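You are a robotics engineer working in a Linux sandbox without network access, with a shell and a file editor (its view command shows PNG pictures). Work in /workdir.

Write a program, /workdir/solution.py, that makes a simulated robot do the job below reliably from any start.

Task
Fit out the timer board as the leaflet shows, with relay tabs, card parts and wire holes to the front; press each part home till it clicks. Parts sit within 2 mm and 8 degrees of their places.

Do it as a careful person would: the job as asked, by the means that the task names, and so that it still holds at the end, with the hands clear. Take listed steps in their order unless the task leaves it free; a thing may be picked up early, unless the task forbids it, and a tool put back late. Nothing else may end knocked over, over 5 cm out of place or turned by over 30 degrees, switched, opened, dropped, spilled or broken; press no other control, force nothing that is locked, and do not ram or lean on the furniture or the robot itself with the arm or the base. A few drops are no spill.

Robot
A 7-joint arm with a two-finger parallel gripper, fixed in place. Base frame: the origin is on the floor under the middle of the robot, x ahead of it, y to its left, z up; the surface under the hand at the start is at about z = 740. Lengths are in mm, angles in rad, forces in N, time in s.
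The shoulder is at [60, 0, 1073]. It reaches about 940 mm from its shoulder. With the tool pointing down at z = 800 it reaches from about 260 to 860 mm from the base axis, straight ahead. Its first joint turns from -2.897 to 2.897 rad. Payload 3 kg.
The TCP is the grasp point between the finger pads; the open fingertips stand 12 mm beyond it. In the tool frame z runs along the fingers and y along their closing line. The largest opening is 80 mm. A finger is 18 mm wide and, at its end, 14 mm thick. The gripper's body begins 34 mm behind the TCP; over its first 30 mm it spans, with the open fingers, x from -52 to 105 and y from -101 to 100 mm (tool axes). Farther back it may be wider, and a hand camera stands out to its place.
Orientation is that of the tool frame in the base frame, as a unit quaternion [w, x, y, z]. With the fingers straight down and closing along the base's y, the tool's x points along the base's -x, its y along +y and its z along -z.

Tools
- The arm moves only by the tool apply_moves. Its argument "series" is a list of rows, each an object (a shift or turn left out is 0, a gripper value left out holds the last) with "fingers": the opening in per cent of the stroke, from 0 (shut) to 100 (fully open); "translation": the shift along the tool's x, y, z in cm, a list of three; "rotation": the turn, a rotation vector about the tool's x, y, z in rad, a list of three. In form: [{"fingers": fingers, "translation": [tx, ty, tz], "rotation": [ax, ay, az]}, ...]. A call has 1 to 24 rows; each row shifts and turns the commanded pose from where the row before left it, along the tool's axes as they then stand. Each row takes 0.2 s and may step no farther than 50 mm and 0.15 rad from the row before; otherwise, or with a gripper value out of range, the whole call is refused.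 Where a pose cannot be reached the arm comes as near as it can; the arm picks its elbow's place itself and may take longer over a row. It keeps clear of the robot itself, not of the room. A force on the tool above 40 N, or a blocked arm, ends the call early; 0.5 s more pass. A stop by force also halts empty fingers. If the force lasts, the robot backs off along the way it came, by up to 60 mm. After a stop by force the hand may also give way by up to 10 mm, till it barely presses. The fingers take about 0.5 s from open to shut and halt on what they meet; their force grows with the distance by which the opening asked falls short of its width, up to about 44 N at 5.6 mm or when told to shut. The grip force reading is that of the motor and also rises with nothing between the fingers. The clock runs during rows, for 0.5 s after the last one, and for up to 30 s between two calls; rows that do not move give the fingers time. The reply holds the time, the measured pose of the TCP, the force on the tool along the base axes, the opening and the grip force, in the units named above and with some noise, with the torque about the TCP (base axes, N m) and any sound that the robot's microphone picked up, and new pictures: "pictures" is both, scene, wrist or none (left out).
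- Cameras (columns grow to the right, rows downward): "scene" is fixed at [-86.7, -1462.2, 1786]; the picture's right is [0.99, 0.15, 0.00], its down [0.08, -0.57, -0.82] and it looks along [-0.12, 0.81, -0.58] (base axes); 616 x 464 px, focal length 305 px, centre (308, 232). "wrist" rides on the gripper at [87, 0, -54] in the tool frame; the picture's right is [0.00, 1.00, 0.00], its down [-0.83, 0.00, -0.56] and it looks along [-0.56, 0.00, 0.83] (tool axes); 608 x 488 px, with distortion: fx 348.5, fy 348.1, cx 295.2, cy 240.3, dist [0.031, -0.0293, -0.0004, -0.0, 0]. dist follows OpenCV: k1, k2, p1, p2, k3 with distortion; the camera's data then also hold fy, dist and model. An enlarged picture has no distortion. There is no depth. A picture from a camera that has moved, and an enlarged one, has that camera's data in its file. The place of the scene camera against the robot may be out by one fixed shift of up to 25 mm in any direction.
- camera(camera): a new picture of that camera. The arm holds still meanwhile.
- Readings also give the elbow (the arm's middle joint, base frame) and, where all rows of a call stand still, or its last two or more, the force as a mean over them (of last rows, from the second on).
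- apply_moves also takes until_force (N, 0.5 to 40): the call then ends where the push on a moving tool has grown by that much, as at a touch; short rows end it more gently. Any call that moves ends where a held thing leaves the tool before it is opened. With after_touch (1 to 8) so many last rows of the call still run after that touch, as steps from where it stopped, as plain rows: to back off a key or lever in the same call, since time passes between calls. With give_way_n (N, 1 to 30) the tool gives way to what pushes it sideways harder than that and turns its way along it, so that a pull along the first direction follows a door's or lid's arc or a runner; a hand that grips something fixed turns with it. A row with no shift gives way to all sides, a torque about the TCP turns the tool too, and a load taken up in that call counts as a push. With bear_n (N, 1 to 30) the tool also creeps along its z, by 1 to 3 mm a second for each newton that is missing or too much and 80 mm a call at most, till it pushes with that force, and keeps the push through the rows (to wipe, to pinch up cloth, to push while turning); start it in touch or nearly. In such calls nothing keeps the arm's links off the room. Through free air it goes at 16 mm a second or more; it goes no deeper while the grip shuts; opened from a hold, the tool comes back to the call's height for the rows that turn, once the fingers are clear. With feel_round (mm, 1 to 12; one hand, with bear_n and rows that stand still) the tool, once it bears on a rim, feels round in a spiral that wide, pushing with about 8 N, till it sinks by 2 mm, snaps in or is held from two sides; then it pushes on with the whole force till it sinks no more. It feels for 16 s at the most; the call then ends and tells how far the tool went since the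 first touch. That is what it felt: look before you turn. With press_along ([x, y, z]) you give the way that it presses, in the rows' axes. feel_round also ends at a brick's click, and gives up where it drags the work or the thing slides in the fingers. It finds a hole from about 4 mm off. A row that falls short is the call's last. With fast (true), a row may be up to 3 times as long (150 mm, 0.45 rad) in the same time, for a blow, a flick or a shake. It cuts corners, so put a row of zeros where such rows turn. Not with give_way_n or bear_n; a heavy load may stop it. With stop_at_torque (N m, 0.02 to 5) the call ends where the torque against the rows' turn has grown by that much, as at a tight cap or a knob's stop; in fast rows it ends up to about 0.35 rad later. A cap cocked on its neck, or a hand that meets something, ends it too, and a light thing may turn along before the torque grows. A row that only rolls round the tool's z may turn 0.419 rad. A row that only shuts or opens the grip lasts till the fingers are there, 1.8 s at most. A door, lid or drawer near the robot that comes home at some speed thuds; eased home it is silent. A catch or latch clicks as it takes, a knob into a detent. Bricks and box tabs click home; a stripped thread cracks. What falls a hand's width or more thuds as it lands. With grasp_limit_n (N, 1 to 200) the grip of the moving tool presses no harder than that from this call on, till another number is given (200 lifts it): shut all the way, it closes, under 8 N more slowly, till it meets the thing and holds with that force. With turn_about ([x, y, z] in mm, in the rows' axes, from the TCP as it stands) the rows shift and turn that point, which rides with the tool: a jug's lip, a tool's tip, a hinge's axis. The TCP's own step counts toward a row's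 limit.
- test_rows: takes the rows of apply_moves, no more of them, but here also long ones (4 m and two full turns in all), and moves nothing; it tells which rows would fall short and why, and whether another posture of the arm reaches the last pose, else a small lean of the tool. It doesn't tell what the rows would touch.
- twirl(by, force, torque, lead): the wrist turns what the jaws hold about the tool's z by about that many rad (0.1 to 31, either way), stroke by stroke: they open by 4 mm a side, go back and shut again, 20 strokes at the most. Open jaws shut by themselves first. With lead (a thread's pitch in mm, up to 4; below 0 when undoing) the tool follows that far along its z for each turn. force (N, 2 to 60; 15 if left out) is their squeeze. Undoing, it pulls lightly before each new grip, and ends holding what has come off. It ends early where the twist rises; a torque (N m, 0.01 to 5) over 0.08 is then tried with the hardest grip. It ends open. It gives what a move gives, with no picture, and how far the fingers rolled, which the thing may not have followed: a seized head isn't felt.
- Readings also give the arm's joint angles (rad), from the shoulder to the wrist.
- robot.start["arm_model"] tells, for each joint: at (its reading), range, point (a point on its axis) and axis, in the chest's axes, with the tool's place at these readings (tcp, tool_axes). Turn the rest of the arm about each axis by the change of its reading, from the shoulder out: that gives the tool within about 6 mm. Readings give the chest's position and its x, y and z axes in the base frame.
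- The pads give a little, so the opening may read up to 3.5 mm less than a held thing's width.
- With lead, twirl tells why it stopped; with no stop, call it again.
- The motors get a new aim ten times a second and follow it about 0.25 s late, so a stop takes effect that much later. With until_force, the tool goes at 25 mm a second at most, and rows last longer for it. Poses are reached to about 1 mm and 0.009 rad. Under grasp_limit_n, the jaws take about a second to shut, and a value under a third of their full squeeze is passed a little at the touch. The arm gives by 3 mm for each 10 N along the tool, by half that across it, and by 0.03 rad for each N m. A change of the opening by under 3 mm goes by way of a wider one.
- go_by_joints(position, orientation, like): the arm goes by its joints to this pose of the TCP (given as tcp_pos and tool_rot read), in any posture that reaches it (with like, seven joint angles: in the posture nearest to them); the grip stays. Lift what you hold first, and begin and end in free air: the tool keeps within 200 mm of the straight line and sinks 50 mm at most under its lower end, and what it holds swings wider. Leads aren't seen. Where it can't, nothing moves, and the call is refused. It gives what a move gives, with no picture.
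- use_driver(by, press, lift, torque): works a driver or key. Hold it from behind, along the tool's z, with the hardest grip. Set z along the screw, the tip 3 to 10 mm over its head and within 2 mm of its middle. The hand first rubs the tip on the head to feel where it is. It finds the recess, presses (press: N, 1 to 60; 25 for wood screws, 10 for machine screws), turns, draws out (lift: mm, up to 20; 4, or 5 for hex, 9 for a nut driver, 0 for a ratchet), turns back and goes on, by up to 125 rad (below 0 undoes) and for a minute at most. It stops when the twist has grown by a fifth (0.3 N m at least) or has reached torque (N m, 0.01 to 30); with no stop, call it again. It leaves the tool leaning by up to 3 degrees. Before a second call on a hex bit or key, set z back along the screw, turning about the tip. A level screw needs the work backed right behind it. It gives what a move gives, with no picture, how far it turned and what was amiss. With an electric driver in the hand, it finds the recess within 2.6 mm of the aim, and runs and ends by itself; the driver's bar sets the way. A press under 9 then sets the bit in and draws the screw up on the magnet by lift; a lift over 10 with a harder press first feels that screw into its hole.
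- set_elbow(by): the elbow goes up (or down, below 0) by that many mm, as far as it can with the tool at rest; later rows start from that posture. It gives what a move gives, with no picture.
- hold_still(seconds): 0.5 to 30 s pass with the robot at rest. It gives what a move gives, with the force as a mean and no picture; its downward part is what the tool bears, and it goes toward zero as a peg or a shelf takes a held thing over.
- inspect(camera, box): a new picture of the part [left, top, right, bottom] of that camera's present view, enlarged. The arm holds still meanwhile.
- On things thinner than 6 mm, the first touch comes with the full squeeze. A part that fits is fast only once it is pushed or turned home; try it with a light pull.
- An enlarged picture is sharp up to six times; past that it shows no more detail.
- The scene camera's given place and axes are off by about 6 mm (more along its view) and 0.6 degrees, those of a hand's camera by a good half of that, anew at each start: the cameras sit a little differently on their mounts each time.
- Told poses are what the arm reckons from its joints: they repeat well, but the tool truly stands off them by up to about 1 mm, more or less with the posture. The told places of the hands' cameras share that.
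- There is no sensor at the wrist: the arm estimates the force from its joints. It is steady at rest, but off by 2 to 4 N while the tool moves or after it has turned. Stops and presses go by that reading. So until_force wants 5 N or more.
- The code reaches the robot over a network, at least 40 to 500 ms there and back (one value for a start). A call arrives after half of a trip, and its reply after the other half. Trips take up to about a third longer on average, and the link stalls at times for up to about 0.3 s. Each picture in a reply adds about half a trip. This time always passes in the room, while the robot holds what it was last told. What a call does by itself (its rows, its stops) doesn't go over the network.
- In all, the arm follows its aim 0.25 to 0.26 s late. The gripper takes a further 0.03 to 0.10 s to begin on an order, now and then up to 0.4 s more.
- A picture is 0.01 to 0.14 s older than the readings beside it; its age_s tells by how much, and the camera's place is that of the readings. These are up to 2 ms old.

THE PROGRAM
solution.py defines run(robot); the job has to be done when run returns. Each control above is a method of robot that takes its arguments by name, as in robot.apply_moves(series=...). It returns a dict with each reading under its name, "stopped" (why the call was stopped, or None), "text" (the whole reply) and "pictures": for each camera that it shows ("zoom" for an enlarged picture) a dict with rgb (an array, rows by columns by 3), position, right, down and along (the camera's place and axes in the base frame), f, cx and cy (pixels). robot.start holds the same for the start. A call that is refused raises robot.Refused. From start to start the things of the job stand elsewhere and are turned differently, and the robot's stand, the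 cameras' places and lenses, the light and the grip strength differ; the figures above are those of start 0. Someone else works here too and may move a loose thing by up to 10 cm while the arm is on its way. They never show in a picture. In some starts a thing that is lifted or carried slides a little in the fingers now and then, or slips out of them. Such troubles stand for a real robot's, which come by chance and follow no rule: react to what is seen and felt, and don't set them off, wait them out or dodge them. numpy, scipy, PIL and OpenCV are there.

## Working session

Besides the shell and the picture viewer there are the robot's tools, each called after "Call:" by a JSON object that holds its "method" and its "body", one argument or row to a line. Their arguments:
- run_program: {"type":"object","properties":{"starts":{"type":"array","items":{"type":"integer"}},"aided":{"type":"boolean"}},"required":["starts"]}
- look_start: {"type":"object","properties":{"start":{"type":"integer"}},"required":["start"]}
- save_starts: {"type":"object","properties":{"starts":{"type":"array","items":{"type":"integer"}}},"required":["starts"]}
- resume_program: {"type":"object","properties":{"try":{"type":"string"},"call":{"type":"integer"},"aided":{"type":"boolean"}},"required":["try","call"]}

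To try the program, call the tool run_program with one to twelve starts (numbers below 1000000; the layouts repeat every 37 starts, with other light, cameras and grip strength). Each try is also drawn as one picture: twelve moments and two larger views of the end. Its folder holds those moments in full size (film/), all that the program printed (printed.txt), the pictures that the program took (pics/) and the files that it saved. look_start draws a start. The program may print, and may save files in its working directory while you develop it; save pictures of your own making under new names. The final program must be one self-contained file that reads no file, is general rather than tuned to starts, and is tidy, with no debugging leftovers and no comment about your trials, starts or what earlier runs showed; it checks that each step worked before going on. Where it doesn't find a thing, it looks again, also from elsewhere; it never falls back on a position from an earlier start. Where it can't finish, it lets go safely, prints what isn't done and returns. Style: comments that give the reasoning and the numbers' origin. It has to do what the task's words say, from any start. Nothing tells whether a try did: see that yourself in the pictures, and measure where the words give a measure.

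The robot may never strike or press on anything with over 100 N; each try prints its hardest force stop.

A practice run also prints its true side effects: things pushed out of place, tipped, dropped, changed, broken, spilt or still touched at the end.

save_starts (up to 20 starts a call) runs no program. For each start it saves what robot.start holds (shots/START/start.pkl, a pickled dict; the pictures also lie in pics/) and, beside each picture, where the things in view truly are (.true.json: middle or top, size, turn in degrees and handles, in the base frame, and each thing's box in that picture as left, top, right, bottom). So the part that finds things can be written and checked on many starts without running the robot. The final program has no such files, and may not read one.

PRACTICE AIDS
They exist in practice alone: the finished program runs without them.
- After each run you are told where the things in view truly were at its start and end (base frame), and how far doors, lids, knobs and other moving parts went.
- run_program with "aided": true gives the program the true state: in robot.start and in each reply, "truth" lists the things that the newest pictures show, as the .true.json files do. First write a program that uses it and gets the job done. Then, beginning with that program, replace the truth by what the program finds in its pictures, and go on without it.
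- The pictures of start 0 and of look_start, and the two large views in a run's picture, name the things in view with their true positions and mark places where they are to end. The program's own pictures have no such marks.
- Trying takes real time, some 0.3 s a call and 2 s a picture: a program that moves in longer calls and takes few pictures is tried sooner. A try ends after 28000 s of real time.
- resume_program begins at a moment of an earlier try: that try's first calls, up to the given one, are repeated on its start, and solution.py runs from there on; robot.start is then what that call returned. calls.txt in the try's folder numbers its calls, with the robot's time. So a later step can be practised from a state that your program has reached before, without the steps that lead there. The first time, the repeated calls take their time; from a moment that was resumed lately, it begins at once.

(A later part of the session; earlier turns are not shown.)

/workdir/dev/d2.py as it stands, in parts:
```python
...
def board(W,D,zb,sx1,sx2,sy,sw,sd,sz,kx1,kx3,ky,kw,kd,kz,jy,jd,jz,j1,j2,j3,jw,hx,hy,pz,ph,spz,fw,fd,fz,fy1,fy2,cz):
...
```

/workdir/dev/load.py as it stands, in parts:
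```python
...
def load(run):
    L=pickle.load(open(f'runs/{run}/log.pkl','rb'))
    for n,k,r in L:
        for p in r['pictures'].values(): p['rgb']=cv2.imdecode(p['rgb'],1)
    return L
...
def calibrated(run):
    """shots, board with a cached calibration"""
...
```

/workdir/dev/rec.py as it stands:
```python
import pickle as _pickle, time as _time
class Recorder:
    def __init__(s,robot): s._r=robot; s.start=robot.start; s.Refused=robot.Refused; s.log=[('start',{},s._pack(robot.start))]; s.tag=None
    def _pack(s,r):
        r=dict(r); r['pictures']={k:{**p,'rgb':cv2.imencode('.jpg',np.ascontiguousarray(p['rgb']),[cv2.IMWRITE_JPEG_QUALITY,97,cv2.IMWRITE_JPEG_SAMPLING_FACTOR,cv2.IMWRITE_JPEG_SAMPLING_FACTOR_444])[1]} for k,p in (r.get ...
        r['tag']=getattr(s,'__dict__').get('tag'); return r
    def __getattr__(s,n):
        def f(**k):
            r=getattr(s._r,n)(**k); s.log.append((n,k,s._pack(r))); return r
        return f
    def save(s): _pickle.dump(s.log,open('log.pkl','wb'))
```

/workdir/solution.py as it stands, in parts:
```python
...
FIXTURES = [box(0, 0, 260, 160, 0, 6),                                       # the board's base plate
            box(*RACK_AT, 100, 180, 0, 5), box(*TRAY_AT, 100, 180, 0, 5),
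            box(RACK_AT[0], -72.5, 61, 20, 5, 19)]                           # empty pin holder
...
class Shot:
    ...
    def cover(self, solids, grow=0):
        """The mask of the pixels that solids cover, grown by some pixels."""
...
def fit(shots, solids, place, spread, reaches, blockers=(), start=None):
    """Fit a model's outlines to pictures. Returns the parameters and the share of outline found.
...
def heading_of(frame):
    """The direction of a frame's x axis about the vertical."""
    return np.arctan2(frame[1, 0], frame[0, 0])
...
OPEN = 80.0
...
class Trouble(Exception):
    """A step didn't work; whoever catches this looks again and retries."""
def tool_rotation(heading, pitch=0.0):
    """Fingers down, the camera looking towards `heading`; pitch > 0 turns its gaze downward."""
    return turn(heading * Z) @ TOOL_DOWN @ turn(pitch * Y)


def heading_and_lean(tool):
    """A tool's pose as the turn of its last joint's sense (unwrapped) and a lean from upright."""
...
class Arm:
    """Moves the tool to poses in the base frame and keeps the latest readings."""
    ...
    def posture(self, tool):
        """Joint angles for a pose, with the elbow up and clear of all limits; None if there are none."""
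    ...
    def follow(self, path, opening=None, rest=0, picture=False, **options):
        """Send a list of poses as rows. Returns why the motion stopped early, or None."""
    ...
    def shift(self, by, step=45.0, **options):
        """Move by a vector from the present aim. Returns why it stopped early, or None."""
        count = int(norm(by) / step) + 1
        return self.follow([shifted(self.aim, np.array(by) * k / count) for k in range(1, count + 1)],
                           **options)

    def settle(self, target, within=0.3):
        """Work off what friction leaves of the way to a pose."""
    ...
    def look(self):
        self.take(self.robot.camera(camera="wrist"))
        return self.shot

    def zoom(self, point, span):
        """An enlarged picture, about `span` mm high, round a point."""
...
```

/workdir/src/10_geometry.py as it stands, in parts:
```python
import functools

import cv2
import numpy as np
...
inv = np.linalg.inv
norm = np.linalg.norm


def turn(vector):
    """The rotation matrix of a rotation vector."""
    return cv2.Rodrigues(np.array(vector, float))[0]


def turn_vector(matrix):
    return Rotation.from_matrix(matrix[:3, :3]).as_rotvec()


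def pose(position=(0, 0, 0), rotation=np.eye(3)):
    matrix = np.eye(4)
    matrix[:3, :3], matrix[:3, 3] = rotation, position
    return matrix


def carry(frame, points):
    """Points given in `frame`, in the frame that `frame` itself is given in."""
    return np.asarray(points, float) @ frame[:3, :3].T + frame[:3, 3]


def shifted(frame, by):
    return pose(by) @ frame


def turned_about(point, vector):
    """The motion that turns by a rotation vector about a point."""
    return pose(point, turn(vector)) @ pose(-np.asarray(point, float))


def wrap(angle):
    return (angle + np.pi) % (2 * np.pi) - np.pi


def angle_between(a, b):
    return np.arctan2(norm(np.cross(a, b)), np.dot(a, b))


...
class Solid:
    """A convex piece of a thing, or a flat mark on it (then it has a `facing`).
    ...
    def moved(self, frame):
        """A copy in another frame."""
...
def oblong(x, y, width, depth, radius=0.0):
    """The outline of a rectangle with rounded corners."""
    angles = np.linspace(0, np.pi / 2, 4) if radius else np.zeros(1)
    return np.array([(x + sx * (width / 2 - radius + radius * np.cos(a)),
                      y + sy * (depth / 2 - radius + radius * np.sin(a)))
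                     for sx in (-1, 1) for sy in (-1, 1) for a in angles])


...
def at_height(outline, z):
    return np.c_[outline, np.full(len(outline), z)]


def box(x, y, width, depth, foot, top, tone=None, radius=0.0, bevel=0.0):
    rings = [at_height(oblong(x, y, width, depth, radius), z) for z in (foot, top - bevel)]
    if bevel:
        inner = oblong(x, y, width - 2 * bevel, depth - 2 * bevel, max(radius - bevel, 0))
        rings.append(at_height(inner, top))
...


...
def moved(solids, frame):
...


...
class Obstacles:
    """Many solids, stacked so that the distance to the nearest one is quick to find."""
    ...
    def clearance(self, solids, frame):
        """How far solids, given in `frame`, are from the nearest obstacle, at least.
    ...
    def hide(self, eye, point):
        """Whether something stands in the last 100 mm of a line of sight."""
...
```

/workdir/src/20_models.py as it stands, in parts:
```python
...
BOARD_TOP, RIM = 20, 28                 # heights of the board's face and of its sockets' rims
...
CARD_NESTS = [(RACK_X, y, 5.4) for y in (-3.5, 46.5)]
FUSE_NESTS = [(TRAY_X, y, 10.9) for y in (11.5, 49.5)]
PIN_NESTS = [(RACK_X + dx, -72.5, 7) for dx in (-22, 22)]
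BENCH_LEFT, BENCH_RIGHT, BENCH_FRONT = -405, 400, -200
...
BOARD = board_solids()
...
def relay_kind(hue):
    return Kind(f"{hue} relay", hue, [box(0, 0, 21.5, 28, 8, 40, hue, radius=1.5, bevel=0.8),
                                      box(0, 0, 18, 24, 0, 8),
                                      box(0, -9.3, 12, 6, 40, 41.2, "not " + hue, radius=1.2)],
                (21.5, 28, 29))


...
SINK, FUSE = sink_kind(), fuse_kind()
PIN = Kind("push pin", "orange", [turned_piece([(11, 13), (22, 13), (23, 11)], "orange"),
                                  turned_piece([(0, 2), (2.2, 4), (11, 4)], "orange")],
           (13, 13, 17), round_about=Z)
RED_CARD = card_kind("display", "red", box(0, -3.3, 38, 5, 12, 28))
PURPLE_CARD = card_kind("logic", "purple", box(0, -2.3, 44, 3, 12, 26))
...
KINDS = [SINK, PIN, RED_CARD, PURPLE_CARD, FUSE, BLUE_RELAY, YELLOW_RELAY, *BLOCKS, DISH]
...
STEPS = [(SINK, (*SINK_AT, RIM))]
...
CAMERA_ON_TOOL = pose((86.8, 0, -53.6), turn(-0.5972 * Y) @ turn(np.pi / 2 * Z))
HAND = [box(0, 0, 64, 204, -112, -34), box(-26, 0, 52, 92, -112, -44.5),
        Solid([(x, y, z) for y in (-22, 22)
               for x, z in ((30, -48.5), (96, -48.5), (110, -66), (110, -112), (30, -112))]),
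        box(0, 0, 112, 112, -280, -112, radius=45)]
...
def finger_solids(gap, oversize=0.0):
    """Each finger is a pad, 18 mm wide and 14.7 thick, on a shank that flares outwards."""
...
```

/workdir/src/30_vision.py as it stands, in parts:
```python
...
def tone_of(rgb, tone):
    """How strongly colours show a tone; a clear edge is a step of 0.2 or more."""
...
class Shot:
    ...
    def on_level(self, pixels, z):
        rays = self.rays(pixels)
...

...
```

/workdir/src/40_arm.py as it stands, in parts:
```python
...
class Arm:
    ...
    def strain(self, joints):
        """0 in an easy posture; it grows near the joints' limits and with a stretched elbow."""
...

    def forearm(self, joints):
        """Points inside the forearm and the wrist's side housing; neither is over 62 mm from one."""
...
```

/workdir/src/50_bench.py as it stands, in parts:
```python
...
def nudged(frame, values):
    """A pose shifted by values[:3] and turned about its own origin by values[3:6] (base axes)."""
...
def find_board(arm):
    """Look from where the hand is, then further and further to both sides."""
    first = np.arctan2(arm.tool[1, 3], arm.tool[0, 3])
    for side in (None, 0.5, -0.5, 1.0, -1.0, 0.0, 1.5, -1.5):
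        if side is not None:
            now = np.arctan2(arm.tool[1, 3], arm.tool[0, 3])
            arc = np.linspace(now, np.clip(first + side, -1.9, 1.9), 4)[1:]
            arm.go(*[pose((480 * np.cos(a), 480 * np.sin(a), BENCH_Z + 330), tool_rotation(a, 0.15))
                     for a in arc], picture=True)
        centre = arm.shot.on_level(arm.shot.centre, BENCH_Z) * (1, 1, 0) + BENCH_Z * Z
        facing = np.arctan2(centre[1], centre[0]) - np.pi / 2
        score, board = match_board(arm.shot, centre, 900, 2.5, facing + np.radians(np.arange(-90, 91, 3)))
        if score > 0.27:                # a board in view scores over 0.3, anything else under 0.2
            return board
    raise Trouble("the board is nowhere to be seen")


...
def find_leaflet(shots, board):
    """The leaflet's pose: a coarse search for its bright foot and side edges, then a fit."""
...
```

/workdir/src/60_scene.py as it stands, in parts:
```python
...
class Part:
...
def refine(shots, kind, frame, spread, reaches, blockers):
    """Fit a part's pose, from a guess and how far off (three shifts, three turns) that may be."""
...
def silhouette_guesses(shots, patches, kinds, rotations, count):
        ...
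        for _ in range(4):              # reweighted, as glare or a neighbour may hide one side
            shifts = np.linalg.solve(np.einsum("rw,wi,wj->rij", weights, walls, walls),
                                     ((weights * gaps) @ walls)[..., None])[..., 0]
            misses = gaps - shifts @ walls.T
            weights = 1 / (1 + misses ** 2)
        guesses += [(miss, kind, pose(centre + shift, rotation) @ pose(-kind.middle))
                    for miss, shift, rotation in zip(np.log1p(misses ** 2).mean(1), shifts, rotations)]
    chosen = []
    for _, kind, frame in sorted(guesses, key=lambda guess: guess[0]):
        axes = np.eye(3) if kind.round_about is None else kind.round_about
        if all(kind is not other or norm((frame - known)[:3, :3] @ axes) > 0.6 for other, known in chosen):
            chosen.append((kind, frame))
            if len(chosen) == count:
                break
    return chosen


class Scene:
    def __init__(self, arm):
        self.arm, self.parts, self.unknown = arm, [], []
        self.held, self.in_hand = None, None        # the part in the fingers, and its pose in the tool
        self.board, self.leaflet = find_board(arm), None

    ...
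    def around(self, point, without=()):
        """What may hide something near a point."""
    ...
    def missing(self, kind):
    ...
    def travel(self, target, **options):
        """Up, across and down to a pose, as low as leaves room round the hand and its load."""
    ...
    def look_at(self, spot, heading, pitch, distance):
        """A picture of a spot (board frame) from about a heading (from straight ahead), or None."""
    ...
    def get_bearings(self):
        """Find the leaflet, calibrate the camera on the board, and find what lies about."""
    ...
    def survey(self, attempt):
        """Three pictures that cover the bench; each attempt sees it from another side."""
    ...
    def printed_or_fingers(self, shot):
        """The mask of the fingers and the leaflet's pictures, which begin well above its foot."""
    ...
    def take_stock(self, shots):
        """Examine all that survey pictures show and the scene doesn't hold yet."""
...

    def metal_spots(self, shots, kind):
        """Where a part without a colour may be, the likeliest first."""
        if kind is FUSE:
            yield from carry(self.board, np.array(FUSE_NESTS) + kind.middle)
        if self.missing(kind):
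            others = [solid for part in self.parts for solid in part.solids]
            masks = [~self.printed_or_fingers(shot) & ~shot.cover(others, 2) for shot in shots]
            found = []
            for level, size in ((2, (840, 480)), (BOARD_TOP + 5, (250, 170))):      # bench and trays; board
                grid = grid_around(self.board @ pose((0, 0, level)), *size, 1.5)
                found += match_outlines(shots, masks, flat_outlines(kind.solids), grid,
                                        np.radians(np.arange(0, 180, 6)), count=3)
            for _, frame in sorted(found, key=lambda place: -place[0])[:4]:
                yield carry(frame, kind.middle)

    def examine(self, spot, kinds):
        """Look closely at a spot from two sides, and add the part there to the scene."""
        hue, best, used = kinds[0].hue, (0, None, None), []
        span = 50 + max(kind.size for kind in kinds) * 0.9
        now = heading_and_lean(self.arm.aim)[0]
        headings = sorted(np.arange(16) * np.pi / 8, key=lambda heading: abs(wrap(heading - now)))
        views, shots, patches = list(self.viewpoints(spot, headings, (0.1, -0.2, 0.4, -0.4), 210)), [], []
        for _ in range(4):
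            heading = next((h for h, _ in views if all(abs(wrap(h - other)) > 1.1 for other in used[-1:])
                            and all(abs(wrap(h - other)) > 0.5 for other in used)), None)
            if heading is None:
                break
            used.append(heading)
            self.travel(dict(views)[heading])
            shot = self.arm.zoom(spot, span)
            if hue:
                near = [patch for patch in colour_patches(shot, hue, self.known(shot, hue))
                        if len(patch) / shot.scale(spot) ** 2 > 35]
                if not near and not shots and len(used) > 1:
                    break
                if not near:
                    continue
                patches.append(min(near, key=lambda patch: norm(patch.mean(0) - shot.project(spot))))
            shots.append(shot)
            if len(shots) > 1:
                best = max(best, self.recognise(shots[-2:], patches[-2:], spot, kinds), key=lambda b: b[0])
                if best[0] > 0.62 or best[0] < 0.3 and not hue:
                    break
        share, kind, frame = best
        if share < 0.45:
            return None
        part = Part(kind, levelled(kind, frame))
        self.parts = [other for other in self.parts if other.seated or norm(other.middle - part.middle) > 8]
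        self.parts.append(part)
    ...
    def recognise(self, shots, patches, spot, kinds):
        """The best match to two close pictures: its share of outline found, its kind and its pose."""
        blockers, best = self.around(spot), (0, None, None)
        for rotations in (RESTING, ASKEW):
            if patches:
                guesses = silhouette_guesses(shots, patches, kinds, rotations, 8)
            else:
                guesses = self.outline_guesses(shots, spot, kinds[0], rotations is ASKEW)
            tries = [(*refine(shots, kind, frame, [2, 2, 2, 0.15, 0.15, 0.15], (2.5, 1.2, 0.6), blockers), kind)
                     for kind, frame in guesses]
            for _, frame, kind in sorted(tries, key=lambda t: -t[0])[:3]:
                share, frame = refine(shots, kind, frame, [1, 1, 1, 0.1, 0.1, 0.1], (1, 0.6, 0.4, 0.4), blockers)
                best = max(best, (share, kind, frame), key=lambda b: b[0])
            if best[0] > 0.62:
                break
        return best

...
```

```bash
cd /workdir; python3 - <<'E'
p='/workdir/src/60_scene.py'; s=open(p).read()
s=s.replace('''            others = [solid for part in self.parts for solid in part.solids]
            masks = [~self.printed_or_fingers(shot) & ~shot.cover(others, 2) for shot in shots]
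            found = []
            for level, size in ((2, (840, 480)), (BOARD_TOP + 5, (250, 170))):      # bench and trays; board
                grid''','''            others = [solid for part in self.parts for solid in part.solids] + moved(BOARD[1:], self.board)
            found = []
            for level, size, plain in ((2, (840, 480), BOARD[:1]), (RIM - 2, (250, 170), [])):   # bench; board
                masks = [~self.printed_or_fingers(shot) & ~shot.cover(others + moved(plain, self.board), 2)
                         for shot in shots]
                grid''')
s=s.replace('''        blockers, best = self.around(spot), (0, None, None)
        for rotations''','''        blockers, best = self.around(spot), (0, None, None)
        supports = Obstacles(blockers)

        def match(kind, frame, spread, reaches):
            share, frame = refine(shots, kind, frame, spread, reaches, blockers)
            corners = carry(frame, kind.corners)
            amiss = max(supports.room(corners).min(), self.board[2, 3] - corners[:, 2].min())
            return share - 0.3 * np.clip((amiss - 2) / 3, 0, 1), kind, frame    # afloat, or in the bench

        for rotations''')
s=s.replace('''            tries = [(*refine(shots, kind, frame, [2, 2, 2, 0.15, 0.15, 0.15], (2.5, 1.2, 0.6), blockers), kind)
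                     for kind, frame in guesses]
            for _, frame, kind in sorted(tries, key=lambda t: -t[0])[:3]:
                share, frame = refine(shots, kind, frame, [1, 1, 1, 0.1, 0.1, 0.1], (1, 0.6, 0.4, 0.4), blockers)
                best = max(best, (share, kind, frame), key=lambda b: b[0])
''','''            rough = [match(kind, frame, [2, 2, 2, 0.15, 0.15, 0.15], (2.5, 1.2, 0.6)) for kind, frame in guesses]
            fine = [match(kind, frame, [1, 1, 1, 0.1, 0.1, 0.1], (1, 0.6, 0.4, 0.4))
                    for _, kind, frame in sorted(rough, key=first, reverse=True)[:3]]
            best = max(best, *fine, key=first)
''')
s=s.replace('key=lambda b: b[0])','key=first)').replace('sorted(found, key=lambda place: -place[0])','sorted(found, key=first, reverse=True)').replace('key=lambda guess: guess[0]','key=first')
s=s.replace('self.arm, self.parts, self.unknown = arm, [], []','self.arm, self.parts = arm, []')
open(p,'w').write(s)
p='/workdir/src/10_geometry.py'; s=open(p).read()
s=s.replace('import functools','import functools\nimport itertools\nimport operator').replace('norm = np.linalg.norm\n','norm = np.linalg.norm\nfirst = operator.itemgetter(0)\n')
open(p,'w').write(s)
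p='/workdir/src/50_bench.py'; s=open(p).read()
s=s.replace('key=lambda b: b[0])','key=first)').replace('first = np.arctan2(arm.tool','start = np.arctan2(arm.tool').replace('np.clip(first + side','np.clip(start + side')
open(p,'w').write(s)
p='/workdir/src/20_models.py'; s=open(p).read()
s=s.replace('''                                      box(0, 0, 18, 24, 0, 8),
''','''                                      box(0, 0, 18, 24, 0, 8),
                                      Solid(at_height(oblong(0, 0, 18, 24), 0), "dark", facing=-Z),
''')
open(p,'w').write(s)
E
cat > src/70_plan.py <<'E'


# ---------------------------------------------------------------------------------------------
# Planning how to hold a part. All sockets leave room only for fingers in front of and behind the
# part. Where it can't be taken that way, or doesn't stand upright, it is first set down elsewhere.
# ---------------------------------------------------------------------------------------------
PLAY = 6.0                              # how much wider than the part the fingers open
STEEPEST = np.radians(61)               # the hand's lean at which it meets the bench
REGRASP = 2.5                           # the cost of setting a part down; an easy grasp costs about 0.5


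class Grip:
    """A way to hold a part: the tool's pose in the part's frame, and the width between the pads."""

    def __init__(self, tool, width, cost=0.0):
        self.tool, self.width, self.cost = tool, width, cost


@functools.cache
def grips_of(kind, every):
    """The usual grips (from above, across the depth), or every one."""
    quarters = (0,) if kind.round_about is not None else (0, 1, 2, 3) if every else (0, 2)
    grips = []
    for quarter, pitch in itertools.product(quarters, range(-180, 180, 5) if every else range(-30, 31, 10)):
        rotation = tool_rotation(quarter * np.pi / 2, np.radians(pitch))
        # The fingertips pass the middle of the piece held by 12 mm less `back`: the deeper, the safer.
        # A grip from the side may also be nearer the top, which keeps a leaning hand off the bench.
        holds = [(6, 0), (8, 0), (10, 0)] + [(8, 3), (10, 3)] * (40 <= abs(pitch) <= 140)
        for back, up in holds:
            grips.append(Grip(pose((kind.hold[2] + up) * Z - back * rotation[:, 2], rotation),
                              kind.hold[1 - quarter % 2], 0.035 * (back - 6) ** 2 + 0.1 * up))
    return grips


class Station:
    """A pose that a part rests in, with each grip's cost there (inf: impossible) and tool pose."""

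    def __init__(self, arm, obstacles, kind, frame, grips):
        self.frame, self.costs, self.frames = frame, np.full(len(grips), np.inf), [None] * len(grips)
        near = Obstacles([solid for solid in obstacles.solids if np.max(solid.planes @ frame[:, 3]) < 300])
        held = Obstacles(moved(kind.solids, frame))
        postures = {}
        for (number, grip), twin in itertools.product(enumerate(grips), kind.twins):
            tool = frame @ twin @ grip.tool
            lean, roll = np.arccos(np.clip(-tool[2, 2], -1, 1)), abs(tool[2, 1])
            cost = 1.2 * lean + 3 * roll
            if lean > STEEPEST or roll > 0.55 or cost >= self.costs[number]:
                continue
            fingers = near.clearance(finger_solids(grip.width + PLAY), tool)
            body = near.clearance(HAND, tool) if fingers > 0.4 else 0
            if body < 2 or held.clearance(HAND + finger_solids(grip.width + PLAY), tool) < 1:
                continue
            cost += max(1 - fingers / 3, 0) + 1.5 * max(1 - body / 12, 0)
            key = tool[:3, :3].round(2).tobytes()
            if cost < self.costs[number] and key not in postures:
                joints = arm.posture(tool)
                postures[key] = np.inf
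                if joints is not None and obstacles.room(arm.forearm(joints)).min() > 62:
                    eye = carry(tool, CAMERA_ON_TOOL[:3, 3]) + 20 * Z
                    postures[key] = arm.strain(joints) + 0.6 * near.hide(eye, carry(frame, kind.middle) + 6 * Z)
            cost += postures.get(key, np.inf)
            if cost < self.costs[number]:
                self.costs[number], self.frames[number] = cost, frame @ twin


def free_spots(scene, obstacles, count):
    """The roomiest spots of the bench within easy reach, well apart."""
    grid = np.array([(x, y, 0) for x in range(BENCH_LEFT + 45, BENCH_RIGHT - 44, 10)
                     for y in range(BENCH_FRONT + 45, 70, 10)], float)
    spots = carry(scene.board, grid)
    standing = Obstacles([solid for solid in obstacles.solids if solid.corners[:, 2].max() > spots[0, 2] + 1])
    room = standing.room(spots + 4 * Z)
    merit = np.where(room > 30, room.clip(0, 70) - 0.1 * (abs(norm(spots[:, :2], axis=1) - 600) - 100).clip(0), 0)
    chosen = []
    while len(chosen) < count and merit.max() > 0:
        chosen.append(grid[merit.argmax()])
        merit[norm(spots - spots[merit.argmax()], axis=1) < 110] = 0
    return chosen


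def resting_places(scene, obstacles, kind, upright):
    """Free poses that a part can be left in, upright or lying."""
    nests = {PIN: PIN_NESTS, RED_CARD: CARD_NESTS, PURPLE_CARD: CARD_NESTS, FUSE: FUSE_NESTS}.get(kind)
    if nests and upright:
        # A pin is let go with a good half of its stem in the holder, and drops the rest of the way.
        frames = [scene.board @ pose(nest + 4 * Z * (kind is PIN), turn(yaw * Z))
                  for nest in nests for yaw in ((0, np.pi) if kind.round_about is None else (0,))]
        return [frame for frame in frames if all(norm(part.middle - carry(frame, kind.middle)) > 15
                                                 for part in scene.parts if part.kind is not kind or len(nests) > 1)]
    if upright:
        rotations = [turn(quarter * np.pi / 2 * Z) for quarter in range(4)]
    elif kind in (RED_CARD, PURPLE_CARD, FUSE):
        rotations = []
    else:                               # top to the left or right, as the free strips run that way
        rotations = [turn(side * np.pi / 2 * Y) @ turn(quarter * np.pi / 2 * Z)
                     for side in (-1, 1) for quarter in range(1 if kind is PIN else 4)]
    frames = []
    for spot, rotation in itertools.product(free_spots(scene, obstacles, 3), rotations):
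        centred = rotation @ kind.middle * (1, 1, 0) + (kind.corners @ rotation[2]).min() * Z
        frames.append(scene.board @ pose(spot - centred, rotation))
    return frames


class Move:
    """Take a part that rests at `start` with a grip, and leave it at `end`."""

    def __init__(self, cost, grip, start, end, final):
        self.cost, self.grip, self.start, self.end, self.final = cost, grip, start, end, final


def plan(scene, part, goal, ignored=()):
    """The first move of the cheapest way to bring a part to a pose, or None."""
    kind, obstacles = part.kind, scene.obstacles([part, *ignored])
    for every in (False, True):
        grips = grips_of(kind, every)
        start, end = (Station(scene.arm, obstacles, kind, frame, grips) for frame in (part.frame, goal))
        own = np.array([grip.cost for grip in grips])
        if (own + start.costs + end.costs).min() < 1.5 + REGRASP:
            break
    if np.isinf(start.costs.min()) or np.isinf(end.costs.min()):
        return None
    # Backwards from the goal: what it costs, with the part held in each grip, to finish by a station.
    to_finish = [(end, own + end.costs)]
    for upright in (True, False):
        cheapest = min((start.costs + costs).min() for _, costs in to_finish)
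        if cheapest < (1.5 + REGRASP if upright else np.inf):
            break
        onward = np.min([costs for _, costs in to_finish], 0)
        for frame in resting_places(scene, obstacles, kind, upright):
            station = Station(scene.arm, obstacles, kind, frame, grips)
            to_finish.append((station, own + station.costs + REGRASP + (station.costs + onward).min()))
    station, costs = min(to_finish, key=lambda way: (start.costs + way[1]).min())
    best = (start.costs + costs).argmin()
    if np.isinf(start.costs[best] + costs[best]):
        return None
    return Move(start.costs[best] + costs[best], grips[best], start.frames[best], station.frames[best],
                station is end)


def plan_aside(scene, part, grips, start_costs=0):
    """The cheapest of some grips to leave a part somewhere free with: its number and the pose there."""
    obstacles = scene.obstacles([part])
    for upright in (True, False):
        stations = [Station(scene.arm, obstacles, part.kind, frame, grips)
                    for frame in resting_places(scene, obstacles, part.kind, upright)]
        costs = np.array([station.costs + start_costs for station in stations])
        if np.isfinite(costs).any():
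            station, number = np.unravel_index(costs.argmin(), costs.shape)
            return number, stations[station].frames[number]
    return None, None
E
cat > src/80_job.py <<'E'


# ---------------------------------------------------------------------------------------------
# The job
# ---------------------------------------------------------------------------------------------
class Job:
    def __init__(self, arm):
        self.arm, self.scene, self.surveys = arm, Scene(arm), 0
        self.scene.get_bearings()

    def fit_part(self, kind, seat):
        """Bring a part of a kind home. Each round acts on what is seen then, whatever went before."""
        scene, last = self.scene, None
        for _ in range(12):
            try:
                part, move = self.next_move(kind, scene.board @ pose(seat))
                self.pick(part, move)
                if move.final:
                    return self.press_home(move.end, move.grip.width)
                self.set_down(move.end, move.grip.width)
            except Trouble as trouble:
                print(f"{kind.name}: {trouble}")
                last = trouble
                self.free_hand()
        raise Trouble(f"the {kind.name} wouldn't go home ({last})")

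    def next_move(self, kind, goal):
        """The part to move next, and how: one of the kind, or else a neighbour that is in its way."""
        scene = self.scene
        loose = [part for part in scene.parts if part.kind.hold and not part.seated]
        if not any(part.kind is kind for part in loose):
            self.surveys += 1
            scene.take_stock(scene.survey(self.surveys - 1))
            loose = [part for part in scene.parts if part.kind.hold and not part.seated]
        wanted = sorted((part for part in loose if part.kind is kind), key=lambda part: norm(part.frame - goal))
        if not wanted:
            raise Trouble("none is to be seen")
        for part in wanted:
            on_seat = [other for other in loose if other is not part
                       and Obstacles(other.solids).clearance(kind.solids, goal) < 2]
            move = None if on_seat else plan(scene, part, goal)
            if move:
                return part, move
        for part in wanted:
            distances = {other: min(norm(other.middle - part.middle), norm(other.middle - goal[:3, 3]))
                         for other in loose if other is not part}
            for other in sorted(distances, key=distances.get):
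                if distances[other] < 130 and plan(scene, part, goal, [other]):
                    grips = grips_of(other.kind, True)
                    start = Station(self.arm, scene.obstacles([other]), other.kind, other.frame, grips)
                    number, end = plan_aside(scene, other, grips, start.costs + [grip.cost for grip in grips])
                    if end is not None:
                        return other, Move(0, grips[number], start.frames[number], end, False)
        scene.parts = [part for part in scene.parts if part not in wanted]      # so it's looked at anew
        raise Trouble("no way to take it was found")

    # -- picking

    def pick(self, part, move):
        arm, scene, grip = self.arm, self.scene, move.grip
        part.frame = move.start
        scene.travel(shifted(part.frame @ grip.tool, 30 * Z), opening=grip.width + PLAY)
        # A last look, from the posture of the grasp: the part may have been moved meanwhile.
        shot = arm.zoom(part.middle, part.kind.size + 30)
        share, frame = refine([shot], part.kind, part.frame, [1.5, 1.5, 0.3, 0.01, 0.01, 0.05],
                              (2, 1, 0.5, 0.6), scene.around(part.middle, [part]))
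        if share < 0.45 or norm(carry(frame, part.kind.middle) - part.middle) > 4:
            self.look_again(part)
            raise Trouble("it isn't where it was")
        part.frame = frame
        tool = frame @ grip.tool
        arm.settle(shifted(tool, 20 * Z))
        if arm.shift(-20 * Z, step=3, until_force=8, rest=1) and arm.tool[2, 3] > tool[2, 3] + 1.5:
            arm.shift(30 * Z)
            self.look_again(part)
            raise Trouble("the hand met something on its way down")
        arm.settle(tool, within=0.5)
        arm.follow([], opening=0, rest=1)
        if not self.holds(grip.width):
            arm.follow([], opening=grip.width + PLAY, rest=1)
            arm.shift(30 * Z, step=8)
            self.look_again(part)
            raise Trouble("the fingers didn't close on it squarely")
        # The pads centre and square the part; only its place along their faces stays as it was.
        miss = (inv(arm.tool) @ tool)[:3, 3]
        scene.held, scene.in_hand = part, shifted(inv(grip.tool), miss * (1, 0, 1))
        if arm.shift(20 * Z, step=4, until_force=25):
            raise Trouble("it is stuck")

    def holds(self, width):
        """The pads give, so the opening reads 0.7 to 1.8 mm less than the width held."""
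        return max(width - 2.8, 0.4) < self.arm.gap < width + 0.5

    def look_again(self, part):
        scene = self.scene
        scene.parts.remove(part)
        scene.examine(part.middle, [kind for kind in KINDS if kind is part.kind or kind.hue and kind.hue == part.kind.hue])

    # -- placing

    def see_in_hand(self, width):
        """Measure the held part's pose in the hand, where it may have slid down or swung."""
        arm, scene, kind = self.arm, self.scene, self.scene.held.kind
        if not self.holds(width):
            raise Trouble("it has slipped in the fingers")
        middle = carry(scene.in_hand, kind.middle)
        shot = arm.zoom(carry(arm.tool, middle), kind.size + 25)
        blockers, down = scene.around(carry(arm.tool, middle)), shot.tool[:3, :3].T @ -Z * (1, 0, 1)

        def match(guess, reaches):
            def place(values, _):
                return shot.tool @ turned_about(middle, values[3:]) @ shifted(guess, values[:3])
            values, share = fit([shot], kind.solids, place, [0.7, 0.5, 1, 0.01, 0.04, 0.01], reaches, blockers)
            return share, inv(shot.tool) @ place(values, shot)

        guesses = [shifted(turned_about(4 * Z, swung * Y) @ scene.in_hand, slid * down)
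                   for slid in np.arange(-2, 13, 2) for swung in (-0.3, -0.15, 0, 0.15, 0.3)]
        likely = sorted((match(guess, (1.2,)) for guess in guesses), key=first, reverse=True)[:3]
        share, seen = match(scene.in_hand, (1.5, 0.8, 0.4, 0.5))
        share, seen = max([(share + 0.05, seen)] + [match(guess, (1.5, 0.8, 0.4, 0.5)) for _, guess in likely],
                          key=first)
        if share < 0.3:
            raise Trouble("it can't be made out in the fingers")
        scene.in_hand = seen

    def hover(self, goal, width, height):
        """Hold the part over a pose, checked by eye. Returns the tool's pose for the part to be there."""
        arm, scene = self.arm, self.scene
        for _ in range(3):
            planned = goal @ inv(scene.in_hand)
            scene.travel(shifted(planned, height * Z))
            self.see_in_hand(width)
            tool, obstacles = goal @ inv(scene.in_hand), scene.obstacles()
            if (obstacles.clearance(HAND, tool) < 1
                    or obstacles.clearance(finger_solids(width + PLAY - 2), tool) < -1):
                raise Trouble("as it is held now, the hand would be in the way")
            if norm(turn_vector(tool @ inv(planned))) < 0.1:
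                break
        return tool

    def press_home(self, goal, width):
        arm, scene, part = self.arm, self.scene, self.scene.held
        for attempt in range(3):
            tool = self.hover(goal, width, 22)
            # The arm's own error varies by up to 1 mm with its posture; the board as seen from here shows it.
            blockers = [solid for other in scene.parts if other is not part for solid in other.solids]
            blockers += moved(part.kind.solids, arm.tool @ scene.in_hand)
            here = pose(goal[:3, 3])
            values, share = fit([arm.look()], moved(BOARD, inv(here) @ scene.board), lambda v, _: nudged(here, v),
                                [0.7, 0.7, 0.5, 0.002, 0.002, 0.003], (1.5, 1, 0.6, 0.6), blockers)
            tool = shifted(tool, values[:3] * (share > 0.3))
            arm.settle(shifted(tool, 13 * Z))
            arm.sounds = ""
            # The catches give at 10 to 16 N, and the arm yields 1 mm to each 2 N.
            arm.shift(-25 * Z, step=1.2, until_force=9 if part.kind is SINK else 20)
            if part.kind is not SINK and "snap" not in arm.sounds and arm.tool[2, 3] < tool[2, 3] + 6.5:
                arm.shift(-5 * Z, step=1, until_force=10, rest=2)
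            short = arm.tool[2, 3] - tool[2, 3]
            arm.shift(max(arm.tool[2, 3] - arm.aim[2, 3] - 1, 0) * Z, step=3, rest=1)
            # The heat sink has no catch: it is home once it has sunk into its 5 mm deep frame.
            if short < 2 if part.kind is SINK else "snap" in arm.sounds:
                self.let_go(width)
                part.frame, part.seated = goal, True
                return
            print(f"{part.kind.name}: no click, {short:.1f} mm short")
            arm.shift((22 - short) * Z, step=3)
        raise Trouble("it doesn't click home")

    def set_down(self, goal, width):
        arm, part = self.arm, self.scene.held
        tool = self.hover(goal, width, 22)
        arm.settle(shifted(tool, 12 * Z))
        arm.shift(-12 * Z, step=1.2, until_force=6, rest=1)
        if arm.tool[2, 3] > tool[2, 3] + 3:
            arm.shift(20 * Z, step=4)
            raise Trouble("it met something as it was set down")
        self.let_go(width)
        self.look_again(part)

    def let_go(self, width):
        arm, scene = self.arm, self.scene
        scene.held.frame, scene.held = arm.tool @ scene.in_hand, None
        arm.follow([], opening=width + PLAY, rest=1)
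        arm.shift(30 * Z, step=8)

    def free_hand(self):
        """After trouble: leave what the fingers still hold on a free spot, lowered until it touches."""
        arm, scene, part = self.arm, self.scene, self.scene.held
        if part is None:
            return
        width = arm.gap + 1
        if arm.gap > 0.4:
            try:
                _, goal = plan_aside(scene, part, [Grip(inv(scene.in_hand), width)])
                if goal is not None:
                    return self.set_down(goal, width)
            except Trouble as trouble:
                print(f"{part.kind.name}: {trouble}")
        if scene.held is None:
            return
        if arm.gap > 0.4:
            spot = carry(scene.board, free_spots(scene, scene.obstacles(), 1)[0])
            scene.travel(pose(spot + 75 * Z, tool_rotation(heading_of(scene.board) + np.pi)))
            arm.shift(-65 * Z, step=3, until_force=6)
            self.let_go(width)
            self.look_again(part)
        else:
            scene.parts.remove(part)
            scene.held = None
            arm.follow([], opening=OPEN / 2, rest=1)

    def withdraw(self):
        """Hand empty, open, and well above the board."""
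        self.free_hand()
        self.scene.look_at((0, -40, 35), 0, 0.2, 350)


def run(robot):
    job, steps = None, list(STEPS)
    try:
        job = Job(Arm(robot))
        while steps:
            job.fit_part(*steps[0])
            steps.pop(0)
    except (Trouble, robot.Refused) as trouble:
        print(f"Stopped: {trouble}. Not fitted: {', '.join(kind.name for kind, _ in steps)}.")
    try:
        if job:
            job.withdraw()
    except (Trouble, robot.Refused) as trouble:
        print(f"The hand couldn't be withdrawn: {trouble}.")
    if not steps:
        print("All parts are fitted.")
E
cat > dev/trace.py <<'E'


np.set_printoptions(suppress=True,linewidth=170,precision=1)
_T=[]; _R=[None]
def say(*a):
    _T.append(f"[{len(_R[0].log)-1}] "+' '.join(str(x) for x in a))
def _wrap(cls,name,tag=None,after=None):
    f=getattr(cls,name) if cls else globals()[name]
    def g(*a,**k):
        old=_R[0].tag
        if tag: _R[0].tag=tag(*a,**k) if callable(tag) else tag
        t=_time.process_time()
        try: r=f(*a,**k)
        finally: _R[0].tag=old
        if after: after(r,_time.process_time()-t,*a,**k)
        return r
    if cls: setattr(cls,name,g)
    else: globals()[name]=g
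_S=[None]
def _b(F): return carry(inv(_S[0].board),F)
def _d(F): G=inv(_S[0].board)@F; return f"{G[:3,3]} yaw {np.degrees(heading_of(G)):.0f} tilt {np.degrees(angle_between(G[:3,2],Z)):.0f}"
def _t(F): G=inv(_S[0].board)@F; h,l=heading_and_lean(F); return f"h {np.degrees(wrap(h-heading_of(_S[0].board))):.0f} lean {np.degrees(norm(l)):.0f}"
_wrap(Scene,'__init__',after=lambda r,t,s,a:_S.__setitem__(0,s))
_wrap(Scene,'get_bearings','cal',after=lambda r,t,s:say('bearings',s.board[:3,3],'leaflet',_d(s.leaflet),'parts',len(s.parts),'missing',[k.name for k in KINDS if s.missing(k)],f'cpu {t:.0f}'))
_wrap(Scene,'survey','survey')
_last=[0]
_wrap(Scene,'recognise',after=lambda r,t,*a:_last.__setitem__(0,_last[0]+[round(r[0],2)]))
def _ex(s,spot,kinds): _last[0]=[]; return 'examine '+kinds[0].name
_wrap(Scene,'examine',_ex,after=lambda r,t,s,spot,kinds:say('examine',kinds[0].hue or kinds[0].name,_last[0],(r.kind.name+' '+_d(r.frame)) if r else f'NOTHING at {_b(spot)}'))
_wrap(Job,'next_move',after=lambda r,t,*a:say('MOVE',r[0].kind.name,f'cost {r[1].cost:.1f}','final' if r[1].final else 'to '+_d(r[1].end),'w',r[1].grip.width,r[1].grip.tool[:3,3],'pick',_t(r[1].start@r[1].grip.tool),'put',_t(r[1].end@r[1].grip.tool),f'cpu {t:.0f}'))
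_fits=[]
_wrap(None,'fit',after=lambda r,t,*a,**k:_fits.append(r))
_wrap(Job,'pick',lambda s,p,m:'pick '+p.kind.name,after=lambda r,t,s,p,m:say('  picked',f'share {_fits[-1][1]:.2f}',_fits[-1][0][:3],'gap',s.arm.gap,'q',np.array(s.arm.reply['joint angles'])))
_h=[0]
def _ih(s,w): _h[0]=s.scene.in_hand; return 'hand '+s.scene.held.kind.name
_wrap(Job,'see_in_hand',_ih,after=lambda r,t,s,w:say('  in hand',[round(f[1],2) for f in _fits[-4:]],carry(s.scene.in_hand,s.scene.held.kind.middle)-carry(_h[0],s.scene.held.kind.middle),np.degrees(turn_vector(s.scene.in_hand@inv(_h[0])))))
def _ph(r,t,s,g,w):
    L=_R[0].log; j=[i for i in range(len(L)-8,len(L)) if L[i][1].get('until_force') in(9,20)]
    say('  HOME board',f'{_fits[-1][1]:.2f}',_fits[-1][0][:3],'F',L[j[-1]][2]['force'] if j else '',s.arm.sounds)
_wrap(Job,'press_home','press',after=_ph)
_print=print
def print(*a): say('!!',*a); _print(*a)
_run=run
def run(robot):
    _R[0]=robot=Recorder(robot); t=_time.process_time()
    try: _run(robot)
    finally:
        say('cpu',round(_time.process_time()-t)); robot.save(); open('trace.txt','w').write('\n'.join(_T)+'\n')
E
cat > build <<'E'
#!/bin/bash
cd /workdir
if [ "$1" = final ]; then cat src/*.py > solution.py; else cat src/*.py dev/rec.py dev/trace.py > solution.py; fi
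python3 -m py_compile solution.py
E
chmod +x build; ./build; ./py tmp/v.py | grep -E "spots|yellow"
```

```text
0 sink spots [array([  75., -146.,   15.]), array([-240.,   49.,   15.]), array([232.,  55.,  15.]), array([-8., 52., 39.])] 2.9
   yellow relay | yellow rel 0.84 flip 0.65 [-0.7  0.5  0.5] yaw -17 -18.0 tilt 0.6 0 0.6
16 sink spots [array([-239.,   48.,   15.]), array([232.,  45.,  15.]), array([300., -68.,  15.]), array([-74.,  52.,  39.])] 4.7
   yellow relay | yellow rel 0.78 flip 0.6 [-1.1  0.2  0.7] yaw 18 18.0 tilt 0.4 0 1.0
18 sink spots [array([ 127., -148.,   15.]), array([233.,  45.,  15.]), array([-237.,   50.,   15.]), array([-74.,  52.,  39.])] 3.0
   yellow relay | yellow rel 0.79 flip 0.64 [0.5 0.  0.6] yaw 160 161.0 tilt 0.3 0 0.6
35 sink spots [array([ 101., -123.,   15.]), array([-240.,   50.,   15.]), array([233.,  45.,  15.]), array([-74.,  52.,  39.])] 2.7
   yellow relay | yellow rel 0.89 flip 0.68 [-0.8  0.7  0.2] yaw -12 -12.0 tilt 0.4 0 0.6
```

```bash
cd /workdir; python3 - <<'E'
p='/workdir/src/60_scene.py'; s=open(p).read()
a=s.index('    def metal_spots'); b=s.index('    def examine')
s=s[:a]+'''    def metal_spots(self, shots, kind):
        """Where a part without a colour may be: on plain faces, edges that nothing known explains."""
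        if kind is FUSE:
            yield from carry(self.board, np.array(FUSE_NESTS) + kind.middle)
        if not self.missing(kind):
            return
        bench = box((BENCH_LEFT + BENCH_RIGHT) / 2, 40, BENCH_RIGHT - BENCH_LEFT - 16, -2 * BENCH_FRONT + 64, -1, 0)
        plates = [box(x, -15.5, 100, 180, 0, 5) for x in (RACK_X, TRAY_X)]
        faces = [box(x, -15.5, 90, 146, 4, 5) for x in (RACK_X, TRAY_X)]
        things = moved([solid for solid in BOARD[1:] + FIXTURES if solid.corners[:, 2].min() > 0], self.board)
        things += [solid for part in self.parts for solid in part.solids] + [LEAFLET_STAND.moved(self.leaflet)]
        peaks = []
        for shot in shots:
            def cover(solids, grow=0):
                return shot.cover(moved(solids, self.board), grow)
            rgb, scale = shot.rgb, shot.scale(self.board[:3, 3])
            light = tone_of(rgb, "light")
            edges = (np.hypot(cv2.Sobel(light, -1, 1, 0), cv2.Sobel(light, -1, 0, 1)) / 0.25 - 0.4).clip(0, 1)
            plain = cover([bench]) & ~cover(plates + FIXTURES[:2], 5) | cover(faces)
            # The board has its print; there it is grey that stands out, though glare looks the same.
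            odd = edges * plain + 0.3 * (tone_of(rgb, "green") < 0.06) * cover([box(0, 0, 220, 140, 19, 20)])
            odd = cv2.GaussianBlur(np.float32(odd * ~shot.cover(things + shot.fingers(), 5)), (0, 0),
                                   kind.size / 7 * scale)
            for row, column in np.argwhere((odd > 0.06) & (odd == cv2.dilate(odd, np.ones((25, 25))))):
                peaks.append((odd[row, column], shot.on_level((column, row), self.board[2, 3] + 15)))
        tried = []
        for _, spot in sorted(peaks, key=first, reverse=True):
            if len(tried) < 4 and all(norm(spot - other) > 30 for other in tried):
                tried.append(spot)
                yield spot

'''+s[b:]
open(p,'w').write(s)
E
cat > tmp/v.py <<'E'
exec(open('dev/load.py').read())
for s in (0,16,18,35):
    a,S,board=calibrated(f'007_start{s}')
    sc=Scene.__new__(Scene); sc.arm=a; sc.parts=[]; sc.held=None; sc.board=board
    sv=[x for x in S if x.tag=='survey']; sc.leaflet=find_leaflet(sv,board)
    for T in {(t['name'],tuple(t['centre'])):t for x in S for t in x.truth}.values():
        k=[k for k in KINDS if k.name.split()[0] in T['name'] and k.name.split()[-1] in T['name'] or (k is DISH and 'ball' in T['name'])]
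        if k and k[0] is not SINK: k=k[0]; sc.parts.append(Part(k,pose(T['centre'],turn(Z*np.radians(T['yaw'])))@pose(-k.middle)))
        elif k: print(carry(inv(board),T['centre']))
    t=time.time(); print(s,'sink spots',[carry(inv(board),p).round() for p in sc.metal_spots(sv,SINK)],round(time.time()-t,1))
E
./py tmp/v.py; ./build
```

```text
[  75.303 -144.877   12.349]
0 sink spots [array([  73., -147.,   15.]), array([  45., -127.,   15.]), array([-213.,  -50.,   15.]), array([-257.,  -52.,   15.])] 0.1
[253.786 127.579  12.416]
16 sink spots [array([259., 127.,  15.]), array([-224.,  -50.,   15.]), array([-257.,  -50.,   15.]), array([-223.,   22.,   15.])] 0.1
[ 127.279 -149.003   12.229]
18 sink spots [array([ 126., -149.,   15.]), array([-215.,  -50.,   15.]), array([-271.,  -59.,   15.]), array([-138., -156.,   15.])] 0.1
[ 100.829 -122.929   12.495]
35 sink spots [array([ 100., -123.,   15.]), array([-215.,  -50.,   15.]), array([-165.,  -85.,   15.]), array([-264.,  -54.,   15.])] 0.1
```

Call:
{"method": "run_program", "body": {
  "starts": [0,18],
  "aided": true
}}

```text
start 0: the program ran to its end; ended at 966 s after 427 calls; force stops 0; side effects: none; picture: runs/010_start0/film.png
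truly, at the start (base frame, mm): finned heat sink middle [462.0, -125.0, 753.0], turned 29.0 degrees; orange push pin middle [561.0, 267.0, 751.0], turned -4.0 degrees; orange push pin middle [689.0, 44.0, 751.0], turned 135.0 degrees; red display card middle [600.0, 185.0, 770.0], turned -90.0 degrees; purple logic card middle [651.0, 185.0, 770.0], turned -90.0 degrees; cartridge fuse middle [657.0, -282.0, 756.0], turned -90.0 degrees; cartridge fuse middle [619.0, -282.0, 756.0], turned -90.0 degrees; blue relay middle [485.0, 142.0, 761.0], turned -124.0 degrees; yellow relay middle [440.0, -54.0, 761.0], turned -18.0 degrees; blue relay middle [487.0, 50.0, 761.0], turned -124.0 degrees; short terminal block middle [442.0, -219.0, 751.0], turned 95.0 degrees; medium terminal block middle [451.0, -266.0, 751.0], turned -112.0 degrees; long terminal block middle [658.0, -383.0, 751.0], turned 55.0 degrees; leaflet middle [830.0, -124.0, 873.0], turned -87.0 degrees
truly, at the end (base frame, mm): finned heat sink middle [649.0, -120.0, 781.0], turned -90.0 degrees; orange push pin middle [649.0, -90.0, 773.0], turned -76.0 degrees; orange push pin middle [689.0, 44.0, 751.0], turned 135.0 degrees; red display card middle [600.0, 185.0, 770.0], turned -90.0 degrees; purple logic card middle [651.0, 185.0, 770.0], turned -90.0 degrees; cartridge fuse middle [657.0, -282.0, 756.0], turned -90.0 degrees; cartridge fuse middle [619.0, -282.0, 756.0], turned -90.0 degrees; blue relay middle [485.0, 142.0, 761.0], turned -124.0 degrees; yellow relay middle [440.0, -54.0, 761.0], turned -18.0 degrees; blue relay middle [487.0, 50.0, 761.0], turned -124.0 degrees; short terminal block middle [442.0, -219.0, 751.0], turned 95.0 degrees; medium terminal block middle [451.0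, -266.0, 751.0], turned -112.0 degrees; long terminal block middle [658.0, -383.0, 751.0], turned 55.0 degrees; leaflet middle [830.0, -124.0, 873.0], turned -87.0 degrees; red trackball ball middle [529.0, -406.0, 764.0], turned 0.0 degrees
push pin: no way to take it was found
push pin: no way to take it was found
push pin: no way to take it was found
push pin: no way to take it was found
push pin: no way to take it was found
push pin: no way to take it was found
push pin: no way to take it was found
push pin: no way to take it was found
push pin: no way to take it was found
push pin: no way to take it was found
push pin: no way to take it was found
push pin: no way to take it was found
Stopped: the push pin wouldn't go home (no way to take it was found). Not fitted: push pin, red display card, purple logic card, fuse, fuse, blue relay, yellow relay, blue relay, short terminal block, medium terminal block, long terminal block.

start 18: the program ran to its end; ended at 907 s after 335 calls; force stops 0; side effects: none; picture: runs/010_start18/film.png
truly, at the start (base frame, mm): finned heat sink middle [591.0, 128.0, 753.0], turned 34.0 degrees; orange push pin middle [447.0, 440.0, 751.0], turned 46.0 degrees; orange push pin middle [404.0, 468.0, 756.0], turned -120.0 degrees; red display card middle [435.0, 484.0, 770.0], turned -45.0 degrees; purple logic card middle [471.0, 521.0, 770.0], turned -45.0 degrees; cartridge fuse middle [805.0, 194.0, 756.0], turned -45.0 degrees; cartridge fuse middle [779.0, 168.0, 756.0], turned -45.0 degrees; blue relay middle [409.0, 289.0, 761.0], turned -67.0 degrees; yellow relay middle [512.0, 185.0, 761.0], turned 161.0 degrees; blue relay middle [482.0, 253.0, 761.0], turned -75.0 degrees; short terminal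 block middle [836.0, 88.0, 751.0], turned 52.0 degrees; long terminal block middle [682.0, 163.0, 751.0], turned -89.0 degrees
truly, at the end (base frame, mm): finned heat sink middle [685.0, 303.0, 781.0], turned -45.0 degrees; orange push pin middle [447.0, 440.0, 751.0], turned 46.0 degrees; orange push pin middle [664.0, 324.0, 773.0], turned 165.0 degrees; red display card middle [435.0, 484.0, 770.0], turned -45.0 degrees; purple logic card middle [471.0, 521.0, 770.0], turned -45.0 degrees; cartridge fuse middle [805.0, 194.0, 756.0], turned -45.0 degrees; cartridge fuse middle [779.0, 168.0, 756.0], turned -45.0 degrees; blue relay middle [409.0, 289.0, 761.0], turned -67.0 degrees; yellow relay middle [512.0, 185.0, 761.0], turned 161.0 degrees; blue relay middle [482.0, 253.0, 761.0], turned -75.0 degrees; short terminal block middle [836.0, 88.0, 751.0], turned 52.0 degrees; medium terminal block middle [647.0, 70.0, 751.0], turned -175.0 degrees; long terminal block middle [682.0, 163.0, 751.0], turned -89.0 degrees; leaflet middle [728.0, 521.0, 873.0], turned -48.0 degrees; red trackball ball middle [797.0, 23.0, 764.0], turned 27.0 degrees; small white dish middle [797.0, 23.0, 750.0], turned 27.0 degrees
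push pin: no way to take it was found
push pin: no way to take it was found
push pin: no way to take it was found
push pin: no way to take it was found
push pin: no way to take it was found
push pin: no way to take it was found
push pin: no way to take it was found
push pin: no way to take it was found
push pin: no way to take it was found
push pin: no way to take it was found
push pin: no way to take it was found
push pin: no way to take it was found
Stopped: the push pin wouldn't go home (no way to take it was found). Not fitted: push pin, red display card, purple logic card, fuse, fuse, blue relay, yellow relay, blue relay, short terminal block, medium terminal block, long terminal block.
```

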